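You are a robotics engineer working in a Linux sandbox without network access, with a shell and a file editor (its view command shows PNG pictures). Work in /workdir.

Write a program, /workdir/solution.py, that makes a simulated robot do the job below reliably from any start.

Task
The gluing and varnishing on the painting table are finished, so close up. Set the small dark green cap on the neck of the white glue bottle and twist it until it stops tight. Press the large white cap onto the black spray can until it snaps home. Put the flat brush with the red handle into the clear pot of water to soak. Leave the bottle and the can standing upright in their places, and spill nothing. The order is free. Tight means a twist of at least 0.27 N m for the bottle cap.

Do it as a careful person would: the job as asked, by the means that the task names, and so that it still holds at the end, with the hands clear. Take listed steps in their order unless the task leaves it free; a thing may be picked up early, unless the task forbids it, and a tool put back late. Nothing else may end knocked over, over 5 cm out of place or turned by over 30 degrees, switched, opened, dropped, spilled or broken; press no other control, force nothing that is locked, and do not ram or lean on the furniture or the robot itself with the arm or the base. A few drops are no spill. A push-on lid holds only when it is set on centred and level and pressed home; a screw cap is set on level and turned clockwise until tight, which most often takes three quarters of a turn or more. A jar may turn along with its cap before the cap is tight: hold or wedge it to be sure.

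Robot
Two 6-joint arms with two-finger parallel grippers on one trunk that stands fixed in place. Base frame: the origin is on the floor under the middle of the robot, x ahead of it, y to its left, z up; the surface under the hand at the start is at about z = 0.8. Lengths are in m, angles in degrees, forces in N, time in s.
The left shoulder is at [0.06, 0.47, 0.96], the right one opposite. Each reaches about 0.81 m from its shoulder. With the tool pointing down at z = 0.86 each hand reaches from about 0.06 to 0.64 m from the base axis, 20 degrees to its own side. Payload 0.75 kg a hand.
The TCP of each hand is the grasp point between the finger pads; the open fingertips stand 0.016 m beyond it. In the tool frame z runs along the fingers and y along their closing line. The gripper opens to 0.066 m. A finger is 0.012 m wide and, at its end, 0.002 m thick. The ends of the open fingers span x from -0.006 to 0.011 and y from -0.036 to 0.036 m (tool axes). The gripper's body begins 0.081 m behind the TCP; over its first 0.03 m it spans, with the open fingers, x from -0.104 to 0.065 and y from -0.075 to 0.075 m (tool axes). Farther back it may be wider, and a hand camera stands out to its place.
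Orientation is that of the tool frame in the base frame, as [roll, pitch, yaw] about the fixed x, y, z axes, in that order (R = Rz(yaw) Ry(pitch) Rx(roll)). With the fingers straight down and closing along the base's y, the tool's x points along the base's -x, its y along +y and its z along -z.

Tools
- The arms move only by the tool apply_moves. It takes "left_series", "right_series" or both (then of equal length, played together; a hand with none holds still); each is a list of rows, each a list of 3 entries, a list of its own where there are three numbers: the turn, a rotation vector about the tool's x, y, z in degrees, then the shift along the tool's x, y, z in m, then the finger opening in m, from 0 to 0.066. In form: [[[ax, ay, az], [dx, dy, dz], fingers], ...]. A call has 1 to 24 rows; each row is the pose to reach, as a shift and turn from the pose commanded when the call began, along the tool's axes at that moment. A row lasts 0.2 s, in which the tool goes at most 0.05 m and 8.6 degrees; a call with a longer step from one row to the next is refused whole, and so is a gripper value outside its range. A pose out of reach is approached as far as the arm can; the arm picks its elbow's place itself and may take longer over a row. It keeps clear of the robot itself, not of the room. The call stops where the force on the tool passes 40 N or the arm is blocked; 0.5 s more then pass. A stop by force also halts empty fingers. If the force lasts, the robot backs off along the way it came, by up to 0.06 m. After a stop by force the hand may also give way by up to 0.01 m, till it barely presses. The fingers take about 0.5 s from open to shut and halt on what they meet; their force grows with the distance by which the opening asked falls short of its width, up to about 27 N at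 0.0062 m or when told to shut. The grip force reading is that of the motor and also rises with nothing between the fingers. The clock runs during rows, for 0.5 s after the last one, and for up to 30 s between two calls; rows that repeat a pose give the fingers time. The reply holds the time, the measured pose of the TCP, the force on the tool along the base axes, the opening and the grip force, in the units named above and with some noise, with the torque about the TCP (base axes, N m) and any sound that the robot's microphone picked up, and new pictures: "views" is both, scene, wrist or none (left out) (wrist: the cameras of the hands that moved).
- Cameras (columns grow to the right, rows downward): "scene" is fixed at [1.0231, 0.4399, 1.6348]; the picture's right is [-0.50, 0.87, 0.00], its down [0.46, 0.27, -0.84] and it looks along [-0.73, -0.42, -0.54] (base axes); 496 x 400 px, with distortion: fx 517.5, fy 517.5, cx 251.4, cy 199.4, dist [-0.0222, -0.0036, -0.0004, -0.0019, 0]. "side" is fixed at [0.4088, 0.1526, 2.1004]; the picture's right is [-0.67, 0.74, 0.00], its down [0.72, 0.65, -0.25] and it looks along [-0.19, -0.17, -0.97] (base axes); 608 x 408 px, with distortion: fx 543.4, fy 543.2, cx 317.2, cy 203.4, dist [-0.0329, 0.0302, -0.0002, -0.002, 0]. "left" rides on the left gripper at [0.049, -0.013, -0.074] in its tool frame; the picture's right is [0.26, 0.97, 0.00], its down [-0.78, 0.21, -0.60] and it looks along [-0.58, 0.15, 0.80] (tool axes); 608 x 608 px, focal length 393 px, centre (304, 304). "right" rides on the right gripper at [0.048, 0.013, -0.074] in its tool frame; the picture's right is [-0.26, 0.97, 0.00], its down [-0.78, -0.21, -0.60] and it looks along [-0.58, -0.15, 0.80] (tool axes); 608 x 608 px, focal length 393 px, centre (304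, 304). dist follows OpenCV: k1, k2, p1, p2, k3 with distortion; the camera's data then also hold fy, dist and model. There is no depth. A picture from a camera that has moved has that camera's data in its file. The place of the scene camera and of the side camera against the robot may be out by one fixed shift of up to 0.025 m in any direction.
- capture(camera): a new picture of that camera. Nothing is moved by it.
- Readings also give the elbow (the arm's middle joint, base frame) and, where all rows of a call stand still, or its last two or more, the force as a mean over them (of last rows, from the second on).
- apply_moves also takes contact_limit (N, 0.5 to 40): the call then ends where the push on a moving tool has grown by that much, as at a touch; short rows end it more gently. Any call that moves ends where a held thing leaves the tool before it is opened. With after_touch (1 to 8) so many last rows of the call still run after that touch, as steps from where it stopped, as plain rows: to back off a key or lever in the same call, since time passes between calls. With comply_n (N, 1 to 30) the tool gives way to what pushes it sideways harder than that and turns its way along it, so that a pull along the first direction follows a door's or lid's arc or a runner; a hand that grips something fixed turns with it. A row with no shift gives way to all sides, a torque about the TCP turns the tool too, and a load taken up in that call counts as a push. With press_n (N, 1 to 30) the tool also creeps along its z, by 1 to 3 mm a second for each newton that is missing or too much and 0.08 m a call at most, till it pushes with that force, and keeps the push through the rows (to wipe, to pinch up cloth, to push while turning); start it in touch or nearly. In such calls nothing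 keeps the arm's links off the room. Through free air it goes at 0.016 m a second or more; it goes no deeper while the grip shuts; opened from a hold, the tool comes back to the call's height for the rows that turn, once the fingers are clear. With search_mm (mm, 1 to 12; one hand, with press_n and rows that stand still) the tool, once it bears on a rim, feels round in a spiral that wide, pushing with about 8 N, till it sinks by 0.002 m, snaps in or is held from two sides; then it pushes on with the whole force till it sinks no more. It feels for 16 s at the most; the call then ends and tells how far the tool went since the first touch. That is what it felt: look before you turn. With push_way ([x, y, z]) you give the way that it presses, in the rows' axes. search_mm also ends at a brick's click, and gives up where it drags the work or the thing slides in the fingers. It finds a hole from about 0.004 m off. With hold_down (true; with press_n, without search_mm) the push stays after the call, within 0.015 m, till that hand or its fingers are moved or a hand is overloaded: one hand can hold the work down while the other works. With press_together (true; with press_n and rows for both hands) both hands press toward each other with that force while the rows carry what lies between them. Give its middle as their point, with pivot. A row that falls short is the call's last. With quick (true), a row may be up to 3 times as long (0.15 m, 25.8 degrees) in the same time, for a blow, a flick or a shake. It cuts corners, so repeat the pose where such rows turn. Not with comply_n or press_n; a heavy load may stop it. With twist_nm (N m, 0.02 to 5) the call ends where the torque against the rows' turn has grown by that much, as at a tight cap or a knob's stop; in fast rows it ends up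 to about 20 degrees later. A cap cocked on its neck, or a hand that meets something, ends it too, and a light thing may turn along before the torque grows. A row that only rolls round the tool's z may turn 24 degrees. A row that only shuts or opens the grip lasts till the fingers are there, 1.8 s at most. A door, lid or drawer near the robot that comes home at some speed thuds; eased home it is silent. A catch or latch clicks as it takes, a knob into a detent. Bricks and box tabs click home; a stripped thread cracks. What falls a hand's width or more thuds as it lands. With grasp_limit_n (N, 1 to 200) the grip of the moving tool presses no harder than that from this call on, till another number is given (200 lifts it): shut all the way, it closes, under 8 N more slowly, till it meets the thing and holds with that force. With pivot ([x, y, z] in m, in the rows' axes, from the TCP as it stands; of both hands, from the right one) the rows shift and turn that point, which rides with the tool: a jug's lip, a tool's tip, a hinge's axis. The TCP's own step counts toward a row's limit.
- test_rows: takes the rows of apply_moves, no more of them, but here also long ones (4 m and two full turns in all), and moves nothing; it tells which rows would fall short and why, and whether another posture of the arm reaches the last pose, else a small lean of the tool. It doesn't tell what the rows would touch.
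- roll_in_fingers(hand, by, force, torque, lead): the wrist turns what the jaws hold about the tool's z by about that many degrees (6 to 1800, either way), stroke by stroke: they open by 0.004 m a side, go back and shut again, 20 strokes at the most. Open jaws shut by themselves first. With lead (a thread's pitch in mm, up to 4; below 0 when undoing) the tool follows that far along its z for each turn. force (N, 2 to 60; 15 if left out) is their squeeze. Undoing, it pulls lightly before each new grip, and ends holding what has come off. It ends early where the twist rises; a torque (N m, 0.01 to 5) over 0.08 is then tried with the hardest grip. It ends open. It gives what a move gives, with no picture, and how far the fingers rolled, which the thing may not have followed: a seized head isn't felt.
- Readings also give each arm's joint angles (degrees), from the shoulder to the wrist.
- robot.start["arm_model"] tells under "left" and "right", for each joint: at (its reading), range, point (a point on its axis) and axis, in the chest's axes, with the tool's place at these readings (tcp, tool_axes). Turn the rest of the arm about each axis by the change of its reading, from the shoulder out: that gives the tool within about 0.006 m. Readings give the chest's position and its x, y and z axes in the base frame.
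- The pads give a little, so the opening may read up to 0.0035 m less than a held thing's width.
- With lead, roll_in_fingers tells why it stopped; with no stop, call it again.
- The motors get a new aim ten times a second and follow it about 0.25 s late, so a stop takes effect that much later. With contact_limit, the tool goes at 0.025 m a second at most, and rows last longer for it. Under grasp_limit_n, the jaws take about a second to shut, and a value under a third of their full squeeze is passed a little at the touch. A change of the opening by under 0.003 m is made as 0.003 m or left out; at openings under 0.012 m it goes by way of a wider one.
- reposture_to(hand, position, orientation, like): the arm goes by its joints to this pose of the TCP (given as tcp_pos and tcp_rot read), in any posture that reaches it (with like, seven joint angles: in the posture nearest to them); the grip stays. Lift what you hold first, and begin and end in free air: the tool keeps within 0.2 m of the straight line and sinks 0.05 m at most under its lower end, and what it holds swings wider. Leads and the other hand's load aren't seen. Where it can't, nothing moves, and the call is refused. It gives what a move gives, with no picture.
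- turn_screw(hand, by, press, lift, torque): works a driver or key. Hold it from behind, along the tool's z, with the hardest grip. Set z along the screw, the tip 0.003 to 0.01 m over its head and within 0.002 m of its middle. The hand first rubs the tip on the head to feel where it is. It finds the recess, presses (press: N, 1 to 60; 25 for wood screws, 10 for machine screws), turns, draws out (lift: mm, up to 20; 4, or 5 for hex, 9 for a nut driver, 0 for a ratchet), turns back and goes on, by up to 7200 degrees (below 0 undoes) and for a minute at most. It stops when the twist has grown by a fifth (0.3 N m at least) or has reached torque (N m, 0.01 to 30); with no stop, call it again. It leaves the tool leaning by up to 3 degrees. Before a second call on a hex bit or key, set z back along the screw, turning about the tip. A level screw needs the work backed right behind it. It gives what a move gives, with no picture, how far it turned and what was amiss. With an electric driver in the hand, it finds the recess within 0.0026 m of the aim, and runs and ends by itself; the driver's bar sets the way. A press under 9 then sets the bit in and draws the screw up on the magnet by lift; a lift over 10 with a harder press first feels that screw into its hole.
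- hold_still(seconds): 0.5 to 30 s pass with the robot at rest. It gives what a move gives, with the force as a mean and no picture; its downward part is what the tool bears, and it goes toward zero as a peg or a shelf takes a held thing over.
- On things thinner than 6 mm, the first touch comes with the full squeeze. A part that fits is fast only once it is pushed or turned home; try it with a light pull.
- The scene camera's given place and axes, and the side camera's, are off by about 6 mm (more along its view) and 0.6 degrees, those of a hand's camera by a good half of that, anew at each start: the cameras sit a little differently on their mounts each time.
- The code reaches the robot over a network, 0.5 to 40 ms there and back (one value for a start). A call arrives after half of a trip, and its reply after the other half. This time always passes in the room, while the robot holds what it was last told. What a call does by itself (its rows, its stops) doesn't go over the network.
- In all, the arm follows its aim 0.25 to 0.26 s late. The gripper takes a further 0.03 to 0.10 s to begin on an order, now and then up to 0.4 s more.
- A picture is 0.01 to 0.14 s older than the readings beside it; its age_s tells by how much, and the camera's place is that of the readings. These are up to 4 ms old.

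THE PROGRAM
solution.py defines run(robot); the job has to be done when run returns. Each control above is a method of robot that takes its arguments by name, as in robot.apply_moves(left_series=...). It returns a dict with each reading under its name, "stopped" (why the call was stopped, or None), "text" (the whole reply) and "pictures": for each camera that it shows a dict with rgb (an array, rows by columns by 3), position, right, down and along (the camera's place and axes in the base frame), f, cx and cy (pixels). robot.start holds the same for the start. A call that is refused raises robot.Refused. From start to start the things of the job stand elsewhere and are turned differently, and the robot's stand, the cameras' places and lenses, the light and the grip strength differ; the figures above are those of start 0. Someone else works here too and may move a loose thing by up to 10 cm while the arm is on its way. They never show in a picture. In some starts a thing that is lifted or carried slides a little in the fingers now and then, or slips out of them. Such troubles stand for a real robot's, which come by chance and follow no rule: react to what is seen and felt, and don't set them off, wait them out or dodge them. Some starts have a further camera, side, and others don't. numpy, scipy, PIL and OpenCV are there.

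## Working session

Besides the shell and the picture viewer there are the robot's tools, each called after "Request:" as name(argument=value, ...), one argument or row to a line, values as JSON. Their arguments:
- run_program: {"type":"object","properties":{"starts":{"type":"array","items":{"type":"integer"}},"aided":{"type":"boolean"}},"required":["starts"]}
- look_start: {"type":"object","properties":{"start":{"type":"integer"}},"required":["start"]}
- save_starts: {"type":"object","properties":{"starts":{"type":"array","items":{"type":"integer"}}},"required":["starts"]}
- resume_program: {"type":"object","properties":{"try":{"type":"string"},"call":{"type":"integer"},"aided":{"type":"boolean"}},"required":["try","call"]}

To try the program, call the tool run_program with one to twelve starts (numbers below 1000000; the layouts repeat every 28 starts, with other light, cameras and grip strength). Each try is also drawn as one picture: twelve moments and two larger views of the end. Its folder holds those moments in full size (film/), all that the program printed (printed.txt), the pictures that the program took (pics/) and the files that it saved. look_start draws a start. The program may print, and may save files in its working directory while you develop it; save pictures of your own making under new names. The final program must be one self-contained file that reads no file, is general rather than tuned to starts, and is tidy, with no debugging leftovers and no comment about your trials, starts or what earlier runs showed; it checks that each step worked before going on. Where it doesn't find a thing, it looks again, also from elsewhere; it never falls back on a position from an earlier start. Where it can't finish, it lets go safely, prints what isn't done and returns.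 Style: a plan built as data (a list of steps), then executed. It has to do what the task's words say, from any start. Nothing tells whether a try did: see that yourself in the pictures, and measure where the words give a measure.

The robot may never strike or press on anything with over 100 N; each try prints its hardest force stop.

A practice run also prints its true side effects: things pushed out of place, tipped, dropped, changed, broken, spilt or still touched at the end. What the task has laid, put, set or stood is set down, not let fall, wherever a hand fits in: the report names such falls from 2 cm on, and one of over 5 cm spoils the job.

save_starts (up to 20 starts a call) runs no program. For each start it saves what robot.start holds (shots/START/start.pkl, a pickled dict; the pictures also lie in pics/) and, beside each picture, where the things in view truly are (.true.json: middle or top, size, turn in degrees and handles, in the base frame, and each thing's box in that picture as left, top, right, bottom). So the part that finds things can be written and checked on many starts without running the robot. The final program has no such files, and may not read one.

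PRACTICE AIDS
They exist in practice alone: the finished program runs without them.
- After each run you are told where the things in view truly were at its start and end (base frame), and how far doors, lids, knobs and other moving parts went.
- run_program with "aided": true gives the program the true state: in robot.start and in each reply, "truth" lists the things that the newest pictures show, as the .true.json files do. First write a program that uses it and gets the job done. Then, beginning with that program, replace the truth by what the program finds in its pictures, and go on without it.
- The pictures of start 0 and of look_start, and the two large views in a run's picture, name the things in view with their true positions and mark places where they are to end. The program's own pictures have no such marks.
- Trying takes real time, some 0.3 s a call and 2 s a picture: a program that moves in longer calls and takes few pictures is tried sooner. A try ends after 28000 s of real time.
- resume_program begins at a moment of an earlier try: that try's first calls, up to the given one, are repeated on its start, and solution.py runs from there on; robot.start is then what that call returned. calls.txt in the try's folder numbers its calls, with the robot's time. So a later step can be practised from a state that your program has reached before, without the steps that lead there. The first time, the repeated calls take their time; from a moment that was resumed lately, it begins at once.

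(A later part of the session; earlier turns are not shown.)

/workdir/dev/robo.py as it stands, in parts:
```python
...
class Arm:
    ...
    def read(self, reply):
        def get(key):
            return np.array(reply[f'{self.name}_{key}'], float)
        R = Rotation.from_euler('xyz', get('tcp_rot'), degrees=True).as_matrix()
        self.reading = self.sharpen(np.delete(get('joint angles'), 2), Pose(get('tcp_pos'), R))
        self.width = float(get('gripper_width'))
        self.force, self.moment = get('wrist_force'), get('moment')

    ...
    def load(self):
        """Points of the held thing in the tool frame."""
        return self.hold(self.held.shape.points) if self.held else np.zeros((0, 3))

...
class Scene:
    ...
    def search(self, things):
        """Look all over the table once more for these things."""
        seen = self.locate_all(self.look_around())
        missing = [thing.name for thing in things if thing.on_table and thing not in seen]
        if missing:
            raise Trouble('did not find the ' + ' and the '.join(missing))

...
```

```bash
cd /workdir/runs; grep -h "hold brush" 039_start135/dev.txt | cut -c1-220; echo; python - <<'E'
import glob,re,numpy as np
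for d in sorted(glob.glob('03[3-9]_*')):
    try: L=open(d+'/dev.txt').read().split('\n')
    except: continue
    for l in L:
        if ' hold ' in l:
            m=re.search(r'change (\[.*?\]) (\[.*?\])',l)
            a=np.array(eval(m[2])); 
            if np.linalg.norm(a)>7: print(d,l[:210])
E
```

```text
 80 hold brush sup 0.73 p [21.9, 1.2, 6.0] change [2.8, 0.1, -5.7] [0.7, 3.0, 0.6] w 0.0238 truth ([0.286, -0.074, 0.818], 118.0, 0)
 83 hold brush sup 0.71 p [22.2, 1.3, 5.2] change [0.4, 0.1, -0.8] [0.2, 0.5, 0.2] w 0.0238 truth ([0.284, -0.068, 0.814], 119.0, 3)
 86 hold brush sup 0.72 p [22.5, 1.4, 4.6] change [0.3, 0.1, -0.9] [0.2, 0.9, 0.3] w 0.0238 truth ([0.285, -0.08, 0.813], 119.0, 3)
 88 hold brush sup 0.67 p [22.0, 1.2, 5.6] change [-0.0, 0.0, -0.1] [0.1, 0.2, 0.0] w 0.0238 truth ([0.284, -0.099, 0.814], 119.0, 3)
 90 hold brush sup 0.76 p [12.6, 1.8, -7.6] change [-9.4, 0.6, -13.4] [0.7, 36.2, 0.2] w 0.0238 truth ([0.287, -0.11, 0.813], 119.0, 3)
 91 hold brush sup 0.83 p [14.1, 2.3, -10.0] change [1.6, 0.5, -2.4] [0.0, -0.2, 0.6] w 0.0238 truth ([0.287, -0.11, 0.814], 119.0, 3)
101 hold brush sup 0.75 p [1.2, 2.1, 10.1] change [-12.3, 0.1, 19.0] [-0.9, -0.9, 1.4] w 0.0238 truth ([0.288, -0.106, 0.809], 122.0, 0)
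164 hold brush sup 0.5 p [-46.9, 1.4, 50.1] change [4.3, -0.2, 2.1] [0.0, 4.9, -0.3] w 0.0153 truth ([0.299, -0.123, 0.838], 120.0, 8)
168 hold brush sup 0.5 p [-46.6, 1.1, 50.8] change [0.3, -0.3, 0.7] [0.3, 0.6, 0.2] w 0.0153 truth ([0.357, -0.175, 1.063], -120.0, 74)
173 hold brush sup 0.52 p [-46.7, 0.9, 50.9] change [0.7, -0.1, -0.1] [0.2, 0.5, 0.1] w 0.0153 truth ([0.457, -0.077, 1.027], -119.0, 72)

033_start66 125 hold brush sup 0.89 p [48.8, 1.4, 29.2] change [-1.6, 0.4, 4.9] [0.0, -8.1, 0.4] w 0.0158 truth ([0.297, -0.034, 0.832], 81.0, 13)
034_start100  83 hold brush sup 0.74 p [-54.2, -1.5, 35.0] change [6.0, -0.4, 6.2] [0.1, 10.6, 0.8] w 0.0155 truth ([0.29, 0.111, 0.833], 93.0, 13)
034_start100  88 hold brush sup 0.8 p [-49.2, -1.0, 41.5] change [5.1, 0.5, 6.4] [-0.2, 8.6, -0.5] w 0.0155 truth ([0.329, 0.038, 1.065], 145.0, 55)
034_start101 455 hold bottle sup 0.67 p [-52.2, 3.5, 163.3] change [-53.3, 1.2, 4.0] [-0.6, -18.1, -0.1] w 0.023 truth ([0.287, 0.217, 0.881], 151.0, 22)
036_start101  89 hold brush sup 0.6 p [-49.5, -2.2, 41.9] change [8.2, 2.1, 4.1] [-0.1, 10.3, 0.5] w 0.0151 truth ([0.253, -0.148, 0.839], -70.0, 8)
036_start113  88 hold brush sup 0.74 p [-36.7, 0.4, 36.8] change [4.2, -0.4, 5.7] [0.4, 8.7, 0.5] w 0.0157 truth ([0.322, -0.003, 1.066], -144.0, 54)
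036_start117 274 hold brush sup 0.77 p [44.6, 0.2, 9.2] change [-2.5, -1.4, -6.2] [0.3, 7.2, 0.3] w 0.0241 truth ([0.357, 0.061, 0.817], 177.0, 0)
036_start117 277 hold brush sup 0.79 p [44.6, -0.5, 6.2] change [-0.1, -0.7, -3.0] [-0.6, 7.3, -1.8] w 0.0241 truth ([0.359, 0.059, 0.812], 178.0, 6)
036_start117 310 hold brush sup 0.89 p [48.1, -1.1, 31.7] change [-2.4, 0.6, 10.1] [0.1, -9.8, -0.8] w 0.0158 truth ([0.398, 0.098, 0.834], 178.0, 12)
036_start64 128 hold brush sup 0.79 p [-44.8, -0.0, 23.0] change [3.9, -0.4, 8.2] [-0.1, 12.0, -0.8] w 0.0156 truth ([0.287, -0.001, 0.838], -107.0, 11)
037_start126  85 hold brush sup 0.91 p [-10.9, 3.5, 51.4] change [17.2, 1.2, 6.2] [-0.6, 22.1, -0.4] w 0.0239 truth ([0.277, -0.056, 0.818], 85.0, 1)
037_start128  93 hold brush sup 0.83 p [-54.4, -0.3, 36.2] change [4.4, 1.8, 11.6] [-0.6, 11.2, -1.4] w 0.0155 truth ([0.303, 0.012, 1.065], 146.0, 55)
039_start117  88 hold brush sup 0.74 p [44.4, -1.2, 10.2] change [0.8, -0.3, -1.9] [-0.6, 10.2, -2.3] w 0.0238 truth ([0.361, 0.06, 0.811], 178.0, 5)
039_start117  91 hold brush sup 0.79 p [44.5, -1.1, 9.7] change [-3.5, -0.9, -5.9] [-0.7, 10.8, -2.2] w 0.0238 truth ([0.367, 0.071, 0.813], 179.0, 4)
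039_start134 121 hold brush sup 0.88 p [55.1, 0.1, 14.9] change [2.4, -1.0, -8.7] [0.1, 9.4, -0.7] w 0.0158 truth ([0.335, 0.115, 1.087], 137.0, 20)
039_start135  90 hold brush sup 0.76 p [12.6, 1.8, -7.6] change [-9.4, 0.6, -13.4] [0.7, 36.2, 0.2] w 0.0238 truth ([0.287, -0.11, 0.813], 119.0, 3)
039_start137  81 hold brush sup 0.8 p [-37.3, -3.0, 32.3] change [4.9, 0.6, -0.3] [0.3, 7.3, 1.5] w 0.016 truth ([0.313, 0.046, 0.845], -56.0, 0)
```

```bash
cd /workdir/runs; sed -n '/screw_bottle_cap/,/release_bottle/p' 039_start131/dev.txt | cut -c1-200
```

```text
196 ===== screw_bottle_cap 325.5
198 locate bottle 1 True sup 0.85 p [0.3427, 0.0255, 0.7967] moved [-0.1, -2.9, -1.7] err [-1.3, 2.5]
202 reach left [0.3427, 0.0255, 0.9897] calls 4 err [1.4, -0.4, -0.8] [0.6, 0.7, -0.1] q [58.0, 36.0, 49.0, -0.0, 94.0, 150.0]
203 locate bottle 1 True sup 0.84 p [0.3429, 0.0262, 0.7963] moved [0.3, 0.7, -0.4] err [-1.1, 3.2]
208 reach left [0.3429, 0.0262, 0.9893] calls 5 err [-0.3, -0.0, 1.0] [-0.2, 0.1, -0.0] q [57.0, 37.0, 49.0, 0.0, 94.0, 150.0]
211 reach left [0.3429, 0.0262, 0.9643] calls 3 err [-1.0, 0.1, 4.9] [-0.2, -0.6, 0.1] q [57.0, 37.0, 54.0, -0.0, 90.0, 150.0]
212 jaws left 0.0 -> 0.0283 at [0.3424, 0.0279, 0.9578]
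213 press (5, 4) p [0.3433, 0.0278, 0.9574] F [13.2, -21.0, 11.6] Mz 0.06 q6 115
214 press (5, 4) p [0.3433, 0.0276, 0.9572] F [13.9, -20.5, 13.4] Mz 0.07 q6 79
215 press (5, 4) p [0.3424, 0.0273, 0.957] F [1.0, -1.8, 2.5] Mz 0.04 q6 43
216 press (5, 4) p [0.3423, 0.0259, 0.9564] F [13.3, -21.7, 14.9] Mz 0.05 q6 7
217 press (5, 4) p [0.341, 0.0257, 0.9556] F [11.6, -19.2, 16.8] Mz 0.05 q6 -29
218 press (5, 4) p [0.34, 0.026, 0.9551] F [6.4, -13.1, 15.7] Mz 0.07 q6 -65
219 press (5, 4) p [0.3399, 0.0264, 0.9545] F [-0.3, -3.3, 10.8] Mz 0.06 q6 -101
220 press (5, 4) p [0.3406, 0.0268, 0.954] F [8.2, -14.3, 19.9] Mz 0.06 q6 -137
221 jaws left 0.048 -> 0.0483 at [0.3403, 0.0285, 0.9468]
226 reach left [0.3424, 0.0279, 0.9558] calls 3 err [-0.2, -0.4, 8.8] [-0.5, -1.1, 0.0] q [57.0, 38.0, 55.0, -0.0, 89.0, 150.0]
227 jaws left 0.0 -> 0.0265 at [0.3426, 0.0282, 0.9485]
228 press (5, 4) p [0.3434, 0.0284, 0.9477] F [12.1, -21.9, 8.4] Mz 0.06 q6 115
229 press (5, 4) p [0.3437, 0.028, 0.9472] F [3.6, -6.2, 5.3] Mz 0.29 q6 80
230 press (5, 4) p [0.3436, 0.0273, 0.9472] F [3.6, -7.5, 7.6] Mz 0.29 q6 43
231 press (5, 4) p [0.3437, 0.0253, 0.9468] F [7.8, -16.5, 10.9] Mz 0.3 q6 7
232 press (5, 4) p [0.3417, 0.0247, 0.9467] F [0.7, -2.5, 4.8] Mz 0.1 q6 -29
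233 press (5, 4) p [0.3398, 0.0245, 0.9458] F [8.9, -18.2, 16.7] Mz 0.48 q6 -64
234 press (5, 3) p [0.3405, 0.0259, 0.9456] F [8.4, -18.8, 16.3] Mz 0.31 q6 -76
234 ===== release_bottle 373.9
```

```bash
cd /workdir/runs; ls 039_start131 | grep -v ck_; cat 039_start131/calls.txt | tail -5; for d in 039_*; do echo "## $d"; sed -n '/screw_bottle_cap/,/release_bottle/p' $d/dev.txt | grep -E "press|jaws" | sed -E 's/.*jaws (left|right) (\S+) -> (\S+) at \[.*, (\S+)\]/J\2:\3@\4/; s/.*press.* p \[\S+ \S+ (\S+)\].*Mz (\S+) q6.*/\2/' | tr '\n' ' '; echo; done
```

```text
calls.txt
dev.txt
film
film.png
log.pkl
ov
pics
printed.txt
solution.py
289 447.8 s apply_moves
290 449.9 s apply_moves
291 449.9 s capture
292 455.5 s apply_moves
293 456.2 s apply_moves
## 039_start117
J0.0:0.0284@0.973 0.07 0.08 0.05 0.05 0.06 0.1 0.07 0.1 J0.048:0.0485@0.9693 J0.0:0.0287@0.9711 0.07 0.1 0.05 0.03 0.06 0.09 0.48 0.58 
## 039_start122
J0.0:0.0281@0.9632 0.05 0.05 0.09 0.06 0.02 0.02 0.03 0.07 J0.048:0.0479@0.9571 J0.0:0.0281@0.9595 0.06 0.05 0.02 0.05 0.01 0.12 0.55 0.65 
## 039_start131
J0.0:0.0283@0.9578 0.06 0.07 0.04 0.05 0.05 0.07 0.06 0.06 J0.048:0.0483@0.9468 J0.0:0.0265@0.9485 0.06 0.29 0.29 0.3 0.1 0.48 0.31 
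## 039_start132
J0.0:0.0286@0.9694 0.05 0.06 0.04 0.04 0.07 0.08 0.1 0.06 J0.048:0.0476@0.9644 J0.0:0.0286@0.9655 0.08 0.06 0.06 0.06 0.04 0.05 0.43 0.49 
## 039_start133
J0.0:0.0286@0.9684 -0.01 0.01 0.1 0.02 0.01 0.01 0.06 0.0 J0.048:0.0476@0.9607 J0.0:0.0284@0.9666 0.02 0.08 0.0 0.01 0.01 0.01 0.43 0.3 
## 039_start134
J0.0:0.0286@0.9708 0.0 -0.01 -0.03 -0.03 -0.01 0.03 -0.02 -0.02 J0.048:0.0485@0.9626 J0.0:0.0281@0.9674 -0.03 -0.02 0.03 0.03 -0.02 -0.01 0.53 0.47 
## 039_start135
J0.0:0.0286@0.9722 0.07 0.04 0.03 0.0 0.0 0.05 0.03 0.02 J0.048:0.0476@0.9666 J0.0:0.0279@0.9648 -0.01 0.02 0.06 0.07 0.05 0.06 0.35 0.55 0.61 
## 039_start136
J0.0:0.0284@0.97 0.0 0.04 0.06 0.01 0.06 0.02 0.07 0.0 J0.048:0.0484@0.9617 J0.0:0.0284@0.9707 0.02 0.05 0.06 0.04 0.06 0.03 0.53 0.62 
## 039_start137
J0.0:0.0286@0.9682 0.15 0.1 0.02 0.04 0.1 0.09 0.06 0.07 J0.048:0.0474@0.9605 J0.0:0.0284@0.9637 0.1 0.09 0.09 0.06 0.09 0.07 0.45 0.51 
## 039_start150
J0.0:0.0281@0.9651 0.09 0.08 0.06 0.05 0.03 0.08 0.01 0.1 J0.048:0.0481@0.9581 J0.0:0.0281@0.9654 0.06 0.07 0.14 0.05 0.1 0.1 0.61 0.72 
## 039_start178
J0.0:0.028@0.9649 0.07 0.03 0.13 0.07 0.08 0.09 0.07 0.1 J0.048:0.048@0.9567 J0.0:0.0281@0.9624 0.06 0.03 0.07 0.09 0.06 0.1 0.5 0.56 
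## 039_start66
J0.0:0.0285@0.967 0.08 0.07 0.08 0.06 0.06 0.07 0.06 0.08 J0.048:0.0475@0.9602 J0.0:0.0285@0.9658 0.06 0.07 0.1 0.09 0.11 0.04 0.49 0.42 
```

```bash
cd /workdir/runs; python - <<'E'
import pickle,glob
for d in sorted(glob.glob('03[6-9]_*')):
    try: log=pickle.load(open(d+'/log.pkl','rb'))
    except Exception as e: continue
    t=[x for l in log for x in (l.get('truth') or []) if x['name']=='bottle cap']
    b=[x for l in log for x in (l.get('truth') or []) if x['name']=='glue bottle']
    print(d,t[-1], b[-1].get('yaw'))
E
```

```text
036_start101 {'name': 'bottle cap', 'centre': [0.393, 0.175, 0.951], 'size': [0.03, 0.03, 0.018], 'yaw': -10.0, 'tilt': 0, 'foot_top_z': [0.942, 0.96]} 140.0
036_start104 {'name': 'bottle cap', 'centre': [0.457, 0.196, 0.951], 'size': [0.03, 0.03, 0.018], 'yaw': 51.0, 'tilt': 0, 'foot_top_z': [0.942, 0.96]} -51.0
036_start107 {'name': 'bottle cap', 'centre': [0.433, 0.082, 0.951], 'size': [0.03, 0.03, 0.018], 'yaw': 125.0, 'tilt': 0, 'foot_top_z': [0.942, 0.96]} 83.0
036_start109 {'name': 'bottle cap', 'centre': [0.421, 0.209, 0.951], 'size': [0.03, 0.03, 0.018], 'yaw': 123.0, 'tilt': 0, 'foot_top_z': [0.942, 0.96]} -29.0
036_start111 {'name': 'bottle cap', 'centre': [0.408, 0.253, 0.951], 'size': [0.03, 0.03, 0.018], 'yaw': 109.0, 'tilt': 0, 'foot_top_z': [0.942, 0.96]} -137.0
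036_start113 {'name': 'bottle cap', 'centre': [0.398, 0.224, 0.951], 'size': [0.03, 0.03, 0.018], 'yaw': 123.0, 'tilt': 0, 'foot_top_z': [0.942, 0.96]} 82.0
036_start114 {'name': 'bottle cap', 'centre': [0.427, 0.229, 0.951], 'size': [0.03, 0.03, 0.018], 'yaw': 74.0, 'tilt': 0, 'foot_top_z': [0.942, 0.96]} 163.0
036_start117 {'name': 'bottle cap', 'centre': [0.427, 0.248, 0.951], 'size': [0.03, 0.03, 0.018], 'yaw': 69.0, 'tilt': 0, 'foot_top_z': [0.942, 0.96]} -2.0
036_start47 {'name': 'bottle cap', 'centre': [0.483, 0.025, 0.951], 'size': [0.03, 0.03, 0.018], 'yaw': 98.0, 'tilt': 0, 'foot_top_z': [0.942, 0.96]} -132.0
036_start61 {'name': 'bottle cap', 'centre': [0.423, 0.249, 0.951], 'size': [0.03, 0.03, 0.018], 'yaw': 52.0, 'tilt': 0, 'foot_top_z': [0.942, 0.96]} 0.0
036_start64 {'name': 'bottle cap', 'centre': [0.391, 0.114, 0.951], 'size': [0.03, 0.03, 0.018], 'yaw': 120.0, 'tilt': 0, 'foot_top_z': [0.942, 0.96]} -99.0
036_start99 {'name': 'bottle cap', 'centre': [0.416, 0.191, 0.951], 'size': [0.03, 0.03, 0.018], 'yaw': 110.0, 'tilt': 0, 'foot_top_z': [0.942, 0.96]} -122.0
037_start109 {'name': 'bottle cap', 'centre': [0.418, 0.21, 0.951], 'size': [0.03, 0.03, 0.018], 'yaw': 74.0, 'tilt': 0, 'foot_top_z': [0.942, 0.96]} 4.0
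037_start120 {'name': 'bottle cap', 'centre': [0.395, 0.113, 0.951], 'size': [0.03, 0.03, 0.018], 'yaw': 138.0, 'tilt': 0, 'foot_top_z': [0.942, 0.96]} -97.0
037_start121 {'name': 'bottle cap', 'centre': [0.51, 0.109, 0.951], 'size': [0.03, 0.03, 0.018], 'yaw': 37.0, 'tilt': 0, 'foot_top_z': [0.942, 0.96]} 5.0
037_start122 {'name': 'bottle cap', 'centre': [0.46, 0.201, 0.951], 'size': [0.03, 0.03, 0.018], 'yaw': -161.0, 'tilt': 0, 'foot_top_z': [0.942, 0.96]} 26.0
037_start123 {'name': 'bottle cap', 'centre': [0.354, 0.195, 0.951], 'size': [0.03, 0.03, 0.018], 'yaw': 104.0, 'tilt': 0, 'foot_top_z': [0.942, 0.96]} 16.0
037_start124 {'name': 'bottle cap', 'centre': [0.403, 0.094, 0.951], 'size': [0.03, 0.03, 0.018], 'yaw': 50.0, 'tilt': 0, 'foot_top_z': [0.942, 0.96]} -110.0
037_start125 {'name': 'bottle cap', 'centre': [0.474, 0.137, 0.951], 'size': [0.03, 0.03, 0.018], 'yaw': 95.0, 'tilt': 0, 'foot_top_z': [0.942, 0.96]} -62.0
037_start126 {'name': 'bottle cap', 'centre': [0.41, 0.069, 0.951], 'size': [0.03, 0.03, 0.018], 'yaw': 89.0, 'tilt': 0, 'foot_top_z': [0.942, 0.96]} 44.0
037_start127 {'name': 'bottle cap', 'centre': [0.416, 0.192, 0.951], 'size': [0.03, 0.03, 0.018], 'yaw': 122.0, 'tilt': 0, 'foot_top_z': [0.942, 0.96]} -122.0
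037_start128 {'name': 'bottle cap', 'centre': [0.407, 0.157, 0.951], 'size': [0.03, 0.03, 0.018], 'yaw': 73.0, 'tilt': 0, 'foot_top_z': [0.942, 0.96]} 144.0
037_start129 {'name': 'bottle cap', 'centre': [0.393, 0.176, 0.951], 'size': [0.03, 0.03, 0.018], 'yaw': 154.0, 'tilt': 0, 'foot_top_z': [0.942, 0.96]} 143.0
037_start130 {'name': 'bottle cap', 'centre': [0.478, 0.209, 0.951], 'size': [0.03, 0.03, 0.018], 'yaw': -11.0, 'tilt': 0, 'foot_top_z': [0.942, 0.96]} 133.0
038_start122 {'name': 'bottle cap', 'centre': [0.34, 0.23, 0.809], 'size': [0.03, 0.03, 0.018], 'yaw': -90.0, 'tilt': 0, 'foot_top_z': [0.8, 0.818]} 26.0
039_start117 {'name': 'bottle cap', 'centre': [0.425, 0.249, 0.951], 'size': [0.03, 0.03, 0.018], 'yaw': 49.0, 'tilt': 0, 'foot_top_z': [0.942, 0.96]} -12.0
039_start122 {'name': 'bottle cap', 'centre': [0.459, 0.201, 0.951], 'size': [0.03, 0.03, 0.018], 'yaw': -160.0, 'tilt': 0, 'foot_top_z': [0.942, 0.96]} 27.0
039_start131 {'name': 'bottle cap', 'centre': [0.481, 0.023, 0.952], 'size': [0.03, 0.03, 0.018], 'yaw': 127.0, 'tilt': 0, 'foot_top_z': [0.943, 0.961]} -134.0
039_start132 {'name': 'bottle cap', 'centre': [0.459, 0.195, 0.951], 'size': [0.03, 0.03, 0.018], 'yaw': 51.0, 'tilt': 0, 'foot_top_z': [0.942, 0.96]} -50.0
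039_start133 {'name': 'bottle cap', 'centre': [0.42, 0.261, 0.951], 'size': [0.03, 0.03, 0.018], 'yaw': -166.0, 'tilt': 0, 'foot_top_z': [0.942, 0.96]} -47.0
039_start134 {'name': 'bottle cap', 'centre': [0.394, 0.199, 0.951], 'size': [0.03, 0.03, 0.018], 'yaw': 71.0, 'tilt': 0, 'foot_top_z': [0.942, 0.96]} -147.0
039_start135 {'name': 'bottle cap', 'centre': [0.431, 0.084, 0.951], 'size': [0.03, 0.03, 0.018], 'yaw': 113.0, 'tilt': 0, 'foot_top_z': [0.942, 0.96]} 78.0
039_start136 {'name': 'bottle cap', 'centre': [0.472, 0.275, 0.951], 'size': [0.03, 0.03, 0.018], 'yaw': 77.0, 'tilt': 0, 'foot_top_z': [0.942, 0.96]} -100.0
039_start137 {'name': 'bottle cap', 'centre': [0.42, 0.206, 0.951], 'size': [0.03, 0.03, 0.018], 'yaw': 137.0, 'tilt': 0, 'foot_top_z': [0.942, 0.96]} -31.0
039_start150 {'name': 'bottle cap', 'centre': [0.46, 0.201, 0.951], 'size': [0.03, 0.03, 0.018], 'yaw': -157.0, 'tilt': 0, 'foot_top_z': [0.942, 0.96]} 27.0
039_start178 {'name': 'bottle cap', 'centre': [0.455, 0.202, 0.951], 'size': [0.03, 0.03, 0.018], 'yaw': -159.0, 'tilt': 0, 'foot_top_z': [0.942, 0.96]} 31.0
039_start66 {'name': 'bottle cap', 'centre': [0.459, 0.201, 0.951], 'size': [0.03, 0.03, 0.018], 'yaw': 54.0, 'tilt': 0, 'foot_top_z': [0.942, 0.96]} 24.0
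```

```bash
cd /workdir/runs; python - <<'E'
import pickle,glob,numpy as np
log=pickle.load(open('039_start131/log.pkl','rb'))
print(log[205].keys())
for l in log:
    if 203<=l['n']<=235 and 'left_tcp_pos' in l:
        a=l.get('args',{})
        s=a.get('left_series')
        print(l['n'],l['call'],l['left_tcp_pos'],l['left_wrist_force'],l['left_joint angles'],l['left_gripper_width'],len(s) if s else None,np.round(s[-1][1],4) if s else None,np.round(s[-1][0],1) if s else None)
E
```

```text
dict_keys(['stopped', 'text', 'time_s', 'left_tcp_pos', 'left_tcp_rot', 'left_wrist_force', 'left_moment', 'left_gripper_width', 'left_grasp_force', 'left_joint angles', 'left_elbow', 'right_tcp_pos', 'right_tcp_rot', 'right_wrist_force', 'right_moment', 'right_gripper_width', 'right_grasp_force', 'right_joint angles', 'right_elbow', "left joints allow a turn about the tool's z of", 'chest position', 'chest axes', 'truth', 'pictures', 'call', 'n', 'kw'])
204 apply_moves [0.3407, 0.015, 0.9965] [-12.6, 18.9, -8.5] [58.9, 35.9, 0.0, 48.9, -1.7, 91.9, 151.5] 0.048 None None None
205 apply_moves [0.3409, 0.0151, 0.9952] [3.8, -7.1, 6.6] [58.9, 35.9, 0.0, 49.1, -1.5, 91.6, 151.4] 0.048 None None None
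206 apply_moves [0.341, 0.0159, 0.9914] [-0.1, -2.5, 3.4] [58.8, 35.9, 0.0, 49.7, -1.5, 91.3, 151.4] 0.048 None None None
207 apply_moves [0.3416, 0.0133, 0.9907] [-5.7, 6.8, -1.4] [58.8, 36.2, 0.0, 49.5, -1.2, 90.9, 151.6] 0.048 None None None
208 apply_moves [0.3412, 0.015, 0.9903] [-7.1, 12.7, -3.5] [58.8, 36.3, 0.0, 49.3, -1.2, 91.5, 151.5] 0.048 None None None
209 apply_moves [0.3429, 0.0126, 0.9702] [10.0, -17.4, 5.5] [58.7, 36.4, 0.0, 52.9, -1.3, 87.3, 151.5] 0.048 None None None
210 apply_moves [0.3428, 0.0151, 0.9635] [12.4, -18.5, 4.4] [58.7, 36.4, 0.0, 54.2, -1.6, 86.6, 151.3] 0.048 None None None
211 apply_moves [0.341, 0.0157, 0.9613] [14.5, -22.8, 4.0] [58.8, 36.4, 0.0, 54.6, -1.6, 86.6, 151.5] 0.048 None None None
212 apply_moves [0.3406, 0.0164, 0.9597] [8.1, -14.5, 0.5] [58.9, 36.3, 0.0, 55.1, -1.6, 86.3, 151.5] 0.0283 None None None
213 apply_moves [0.3415, 0.0163, 0.9595] [13.2, -21.0, 11.6] [58.8, 35.3, 0.0, 56.8, -1.7, 84.4, 116.2] 0.0283 None None None
214 apply_moves [0.3415, 0.0161, 0.9593] [13.9, -20.5, 13.4] [58.8, 35.1, 0.0, 57.3, -1.6, 83.8, 80.3] 0.0283 None None None
215 apply_moves [0.3406, 0.0158, 0.9591] [1.0, -1.8, 2.5] [58.9, 34.9, 0.0, 57.7, -1.6, 83.5, 44.4] 0.0283 None None None
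216 apply_moves [0.3404, 0.0144, 0.9586] [13.3, -21.7, 14.9] [58.9, 34.6, 0.0, 58.5, -1.5, 82.4, 8.4] 0.0283 None None None
217 apply_moves [0.3391, 0.0143, 0.9579] [11.6, -19.2, 16.8] [59.0, 34.1, 0.0, 59.4, -1.3, 81.6, -27.7] 0.0283 None None None
218 apply_moves [0.3381, 0.0146, 0.9573] [6.4, -13.1, 15.7] [59.1, 34.1, 0.0, 59.5, -1.3, 81.6, -63.8] 0.0283 None None None
219 apply_moves [0.338, 0.015, 0.9567] [-0.3, -3.3, 10.8] [59.0, 34.1, 0.0, 59.7, -1.3, 81.6, -100.0] 0.0283 None None None
220 apply_moves [0.3387, 0.0154, 0.9563] [8.2, -14.3, 19.9] [59.0, 33.9, 0.0, 60.0, -1.5, 81.1, -135.7] 0.0283 None None None
221 apply_moves [0.3385, 0.0171, 0.949] [1.7, -3.7, 6.3] [59.0, 34.1, 0.0, 60.9, -1.5, 80.5, -136.4] 0.0483 None None None
222 apply_moves [0.3387, 0.0177, 0.9448] [-0.7, 0.5, 3.4] [59.0, 34.7, 0.0, 60.8, -1.6, 80.7, 7.4] 0.0483 None None None
223 apply_moves [0.3388, 0.0178, 0.9445] [-2.3, 3.0, 2.3] [59.0, 34.7, 0.0, 60.8, -1.6, 80.7, 151.1] 0.0483 None None None
224 apply_moves [0.3398, 0.0169, 0.9433] [-14.3, 21.3, -6.1] [58.9, 37.4, 0.0, 56.2, -1.5, 85.4, 152.2] 0.0483 None None None
225 apply_moves [0.3408, 0.0169, 0.9486] [-5.1, 6.2, -5.8] [58.8, 37.4, 0.0, 55.2, -1.7, 86.3, 151.5] 0.0483 None None None
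226 apply_moves [0.341, 0.0167, 0.9487] [1.0, -2.0, -7.1] [58.8, 37.4, 0.0, 55.2, -1.7, 86.3, 151.5] 0.0483 None None None
227 apply_moves [0.3409, 0.0167, 0.9503] [11.2, -19.7, -0.5] [58.8, 37.0, 0.0, 55.6, -1.7, 85.8, 151.5] 0.0265 None None None
228 apply_moves [0.3416, 0.0169, 0.9496] [12.1, -21.9, 8.4] [58.8, 36.2, 0.0, 57.3, -1.7, 84.0, 116.2] 0.0265 None None None
229 apply_moves [0.3419, 0.0165, 0.9493] [3.6, -6.2, 5.3] [58.7, 35.5, 0.0, 58.5, -1.6, 82.6, 81.1] 0.0267 None None None
230 apply_moves [0.3418, 0.0158, 0.9493] [3.6, -7.5, 7.6] [58.7, 35.2, 0.0, 59.1, -1.5, 81.8, 44.7] 0.027 None None None
231 apply_moves [0.3418, 0.0138, 0.9491] [7.8, -16.5, 10.9] [58.8, 34.9, 0.0, 59.6, -1.3, 80.7, 8.9] 0.027 None None None
232 apply_moves [0.3398, 0.0133, 0.9489] [0.7, -2.5, 4.8] [58.9, 34.9, 0.0, 59.7, -1.1, 80.8, -27.6] 0.027 None None None
233 apply_moves [0.3379, 0.0131, 0.948] [8.9, -18.2, 16.7] [59.0, 34.7, 0.0, 60.2, -0.9, 80.5, -62.3] 0.0275 None None None
234 apply_moves [0.3386, 0.0145, 0.9478] [8.4, -18.8, 16.3] [59.0, 34.6, 0.0, 60.4, -1.1, 80.4, -75.0] 0.028 None None None
235 apply_moves [0.3411, 0.0162, 0.9442] [-0.9, 0.6, 2.8] [58.7, 34.9, 0.0, 60.5, -1.4, 80.4, -76.3] 0.048 None None None
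```

```bash
cd /workdir/runs; python - <<'E'
import pickle,glob,numpy as np
np.set_printoptions(linewidth=200,suppress=True)
log=pickle.load(open('039_start131/log.pkl','rb'))
for l in log:
    if (l['n'] in (209,210,211,212,221,222,223,224,225,226,227)) and 'left_tcp_pos' in l:
        s=l['kw'].get('left_series')
        print(l['n'],l['time_s'],l['left_tcp_pos'],l['left_joint angles'],len(s),[ (np.round(np.array(r[1])*1e3,1).tolist(),np.round(r[0],1).tolist()) for r in (s if len(s)<5 else s[-2:])])
print(log[221]['text'])
E
```

```text
209 340.6 [0.3429, 0.0126, 0.9702] [58.7, 36.4, 0.0, 52.9, -1.3, 87.3, 151.5] 6 [([0.5, 0.2, 9.2], [1.0, 1.3, 0.1]), ([0.5, 0.3, 11.2], [1.0, 1.3, 0.1])]
210 341.5 [0.3428, 0.0151, 0.9635] [58.7, 36.4, 0.0, 54.2, -1.6, 86.6, 151.3] 2 [([-1.2, 0.9, 1.9], [-0.0, -0.2, 0.0]), ([-2.4, 1.9, 3.7], [-0.0, -0.4, 0.1])]
211 342.2 [0.341, 0.0157, 0.9613] [58.8, 36.4, 0.0, 54.6, -1.6, 86.6, 151.5] 1 [([-0.3, 2.2, -2.9], [-0.2, -0.0, -0.2])]
212 343.6 [0.3406, 0.0164, 0.9597] [58.9, 36.3, 0.0, 55.1, -1.6, 86.3, 151.5] 3 [([0.0, 0.0, 0.0], [0.0, 0.0, 0.0]), ([0.0, 0.0, 0.0], [0.0, 0.0, 0.0]), ([0.0, 0.0, 0.0], [0.0, 0.0, 0.0])]
221 355.6 [0.3385, 0.0171, 0.949] [59.0, 34.1, 0.0, 60.9, -1.5, 80.5, -136.4] 3 [([0.0, 0.0, 0.0], [0.0, 0.0, 0.0]), ([0.0, 0.0, 0.0], [0.0, 0.0, 0.0]), ([0.0, 0.0, 0.0], [0.0, 0.0, 0.0])]
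222 357.9 [0.3387, 0.0177, 0.9448] [59.0, 34.7, 0.0, 60.8, -1.6, 80.7, 7.4] 8 [([0.0, 0.0, 0.0], [-0.0, -0.0, -126.0]), ([0.0, 0.0, 0.0], [-0.0, 0.0, -144.0])]
223 360.0 [0.3388, 0.0178, 0.9445] [59.0, 34.7, 0.0, 60.8, -1.6, 80.7, 151.1] 8 [([0.0, 0.0, 0.0], [-0.0, 0.0, -126.0]), ([0.0, 0.0, 0.0], [-0.0, -0.0, -144.0])]
224 361.4 [0.3398, 0.0169, 0.9433] [58.9, 37.4, 0.0, 56.2, -1.5, 85.4, 152.2] 4 [([-1.5, 0.2, 12.8], [-0.9, -1.8, -0.1]), ([-0.7, -0.7, 8.2], [-1.2, -2.3, -0.4]), ([-0.0, -1.5, 3.9], [-1.4, -2.7, -0.6]), ([0.3, -1.8, 1.9], [-1.5, -2.9, -0.7])]
225 362.5 [0.3408, 0.0169, 0.9486] [58.8, 37.4, 0.0, 55.2, -1.7, 86.3, 151.5] 3 [([0.0, -0.7, -8.6], [0.5, 0.7, 0.1]), ([0.2, -1.2, -15.8], [0.8, 1.3, 0.4]), ([0.2, -1.5, -19.4], [1.0, 1.6, 0.6])]
226 363.4 [0.341, 0.0167, 0.9487] [58.8, 37.4, 0.0, 55.2, -1.7, 86.3, 151.5] 2 [([0.4, 0.8, -3.9], [0.1, 0.5, -0.0]), ([0.7, 0.8, -8.5], [0.4, 1.1, -0.1])]
227 364.7 [0.3409, 0.0167, 0.9503] [58.8, 37.0, 0.0, 55.6, -1.7, 85.8, 151.5] 3 [([0.0, 0.0, 0.0], [0.0, 0.0, 0.0]), ([0.0, 0.0, 0.0], [0.0, 0.0, 0.0]), ([0.0, 0.0, 0.0], [0.0, 0.0, 0.0])]
time_s: 355.6
left_tcp_pos: [0.3385, 0.0171, 0.949]
left_tcp_rot: [178.1, -4.2, -15.5]
left_wrist_force: [1.7, -3.7, 6.3]
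left_mean force: [2.91, -6.43, 8.31]
left_moment: [0.39, 0.19, 0.05]
left_gripper_width: 0.0483
left_grasp_force: 0.1
left_joint angles: [59.0, 34.1, 0.0, 60.9, -1.5, 80.5, -136.4]
left_elbow: [0.1722, 0.2829, 1.175]
right_tcp_pos: [0.3191, 0.0463, 0.8746]
right_tcp_rot: [-148.2, 80.0, -82.1]
right_wrist_force: [-0.3, -0.9, 4.7]
right_mean force: [-1.02, -1.46, 4.68]
right_moment: [-0.21, 0.14, -0.01]
right_gripper_width: 0.0498
right_grasp_force: 26.8
right_joint angles: [62.2, 37.2, 0.0, 112.5, -4.5, -51.1, -3.1]
right_elbow: [0.167, -0.2681, 1.1629]
left joints allow a turn about the tool's z of: [30.0, -310.0]
chest position: [0.0001, -0.0002, 0.96]
chest axes: [[1.0, 0.0, 0.0], [0.0, 1.0, 0.0], [0.0, 0.0, 1.0]]
```

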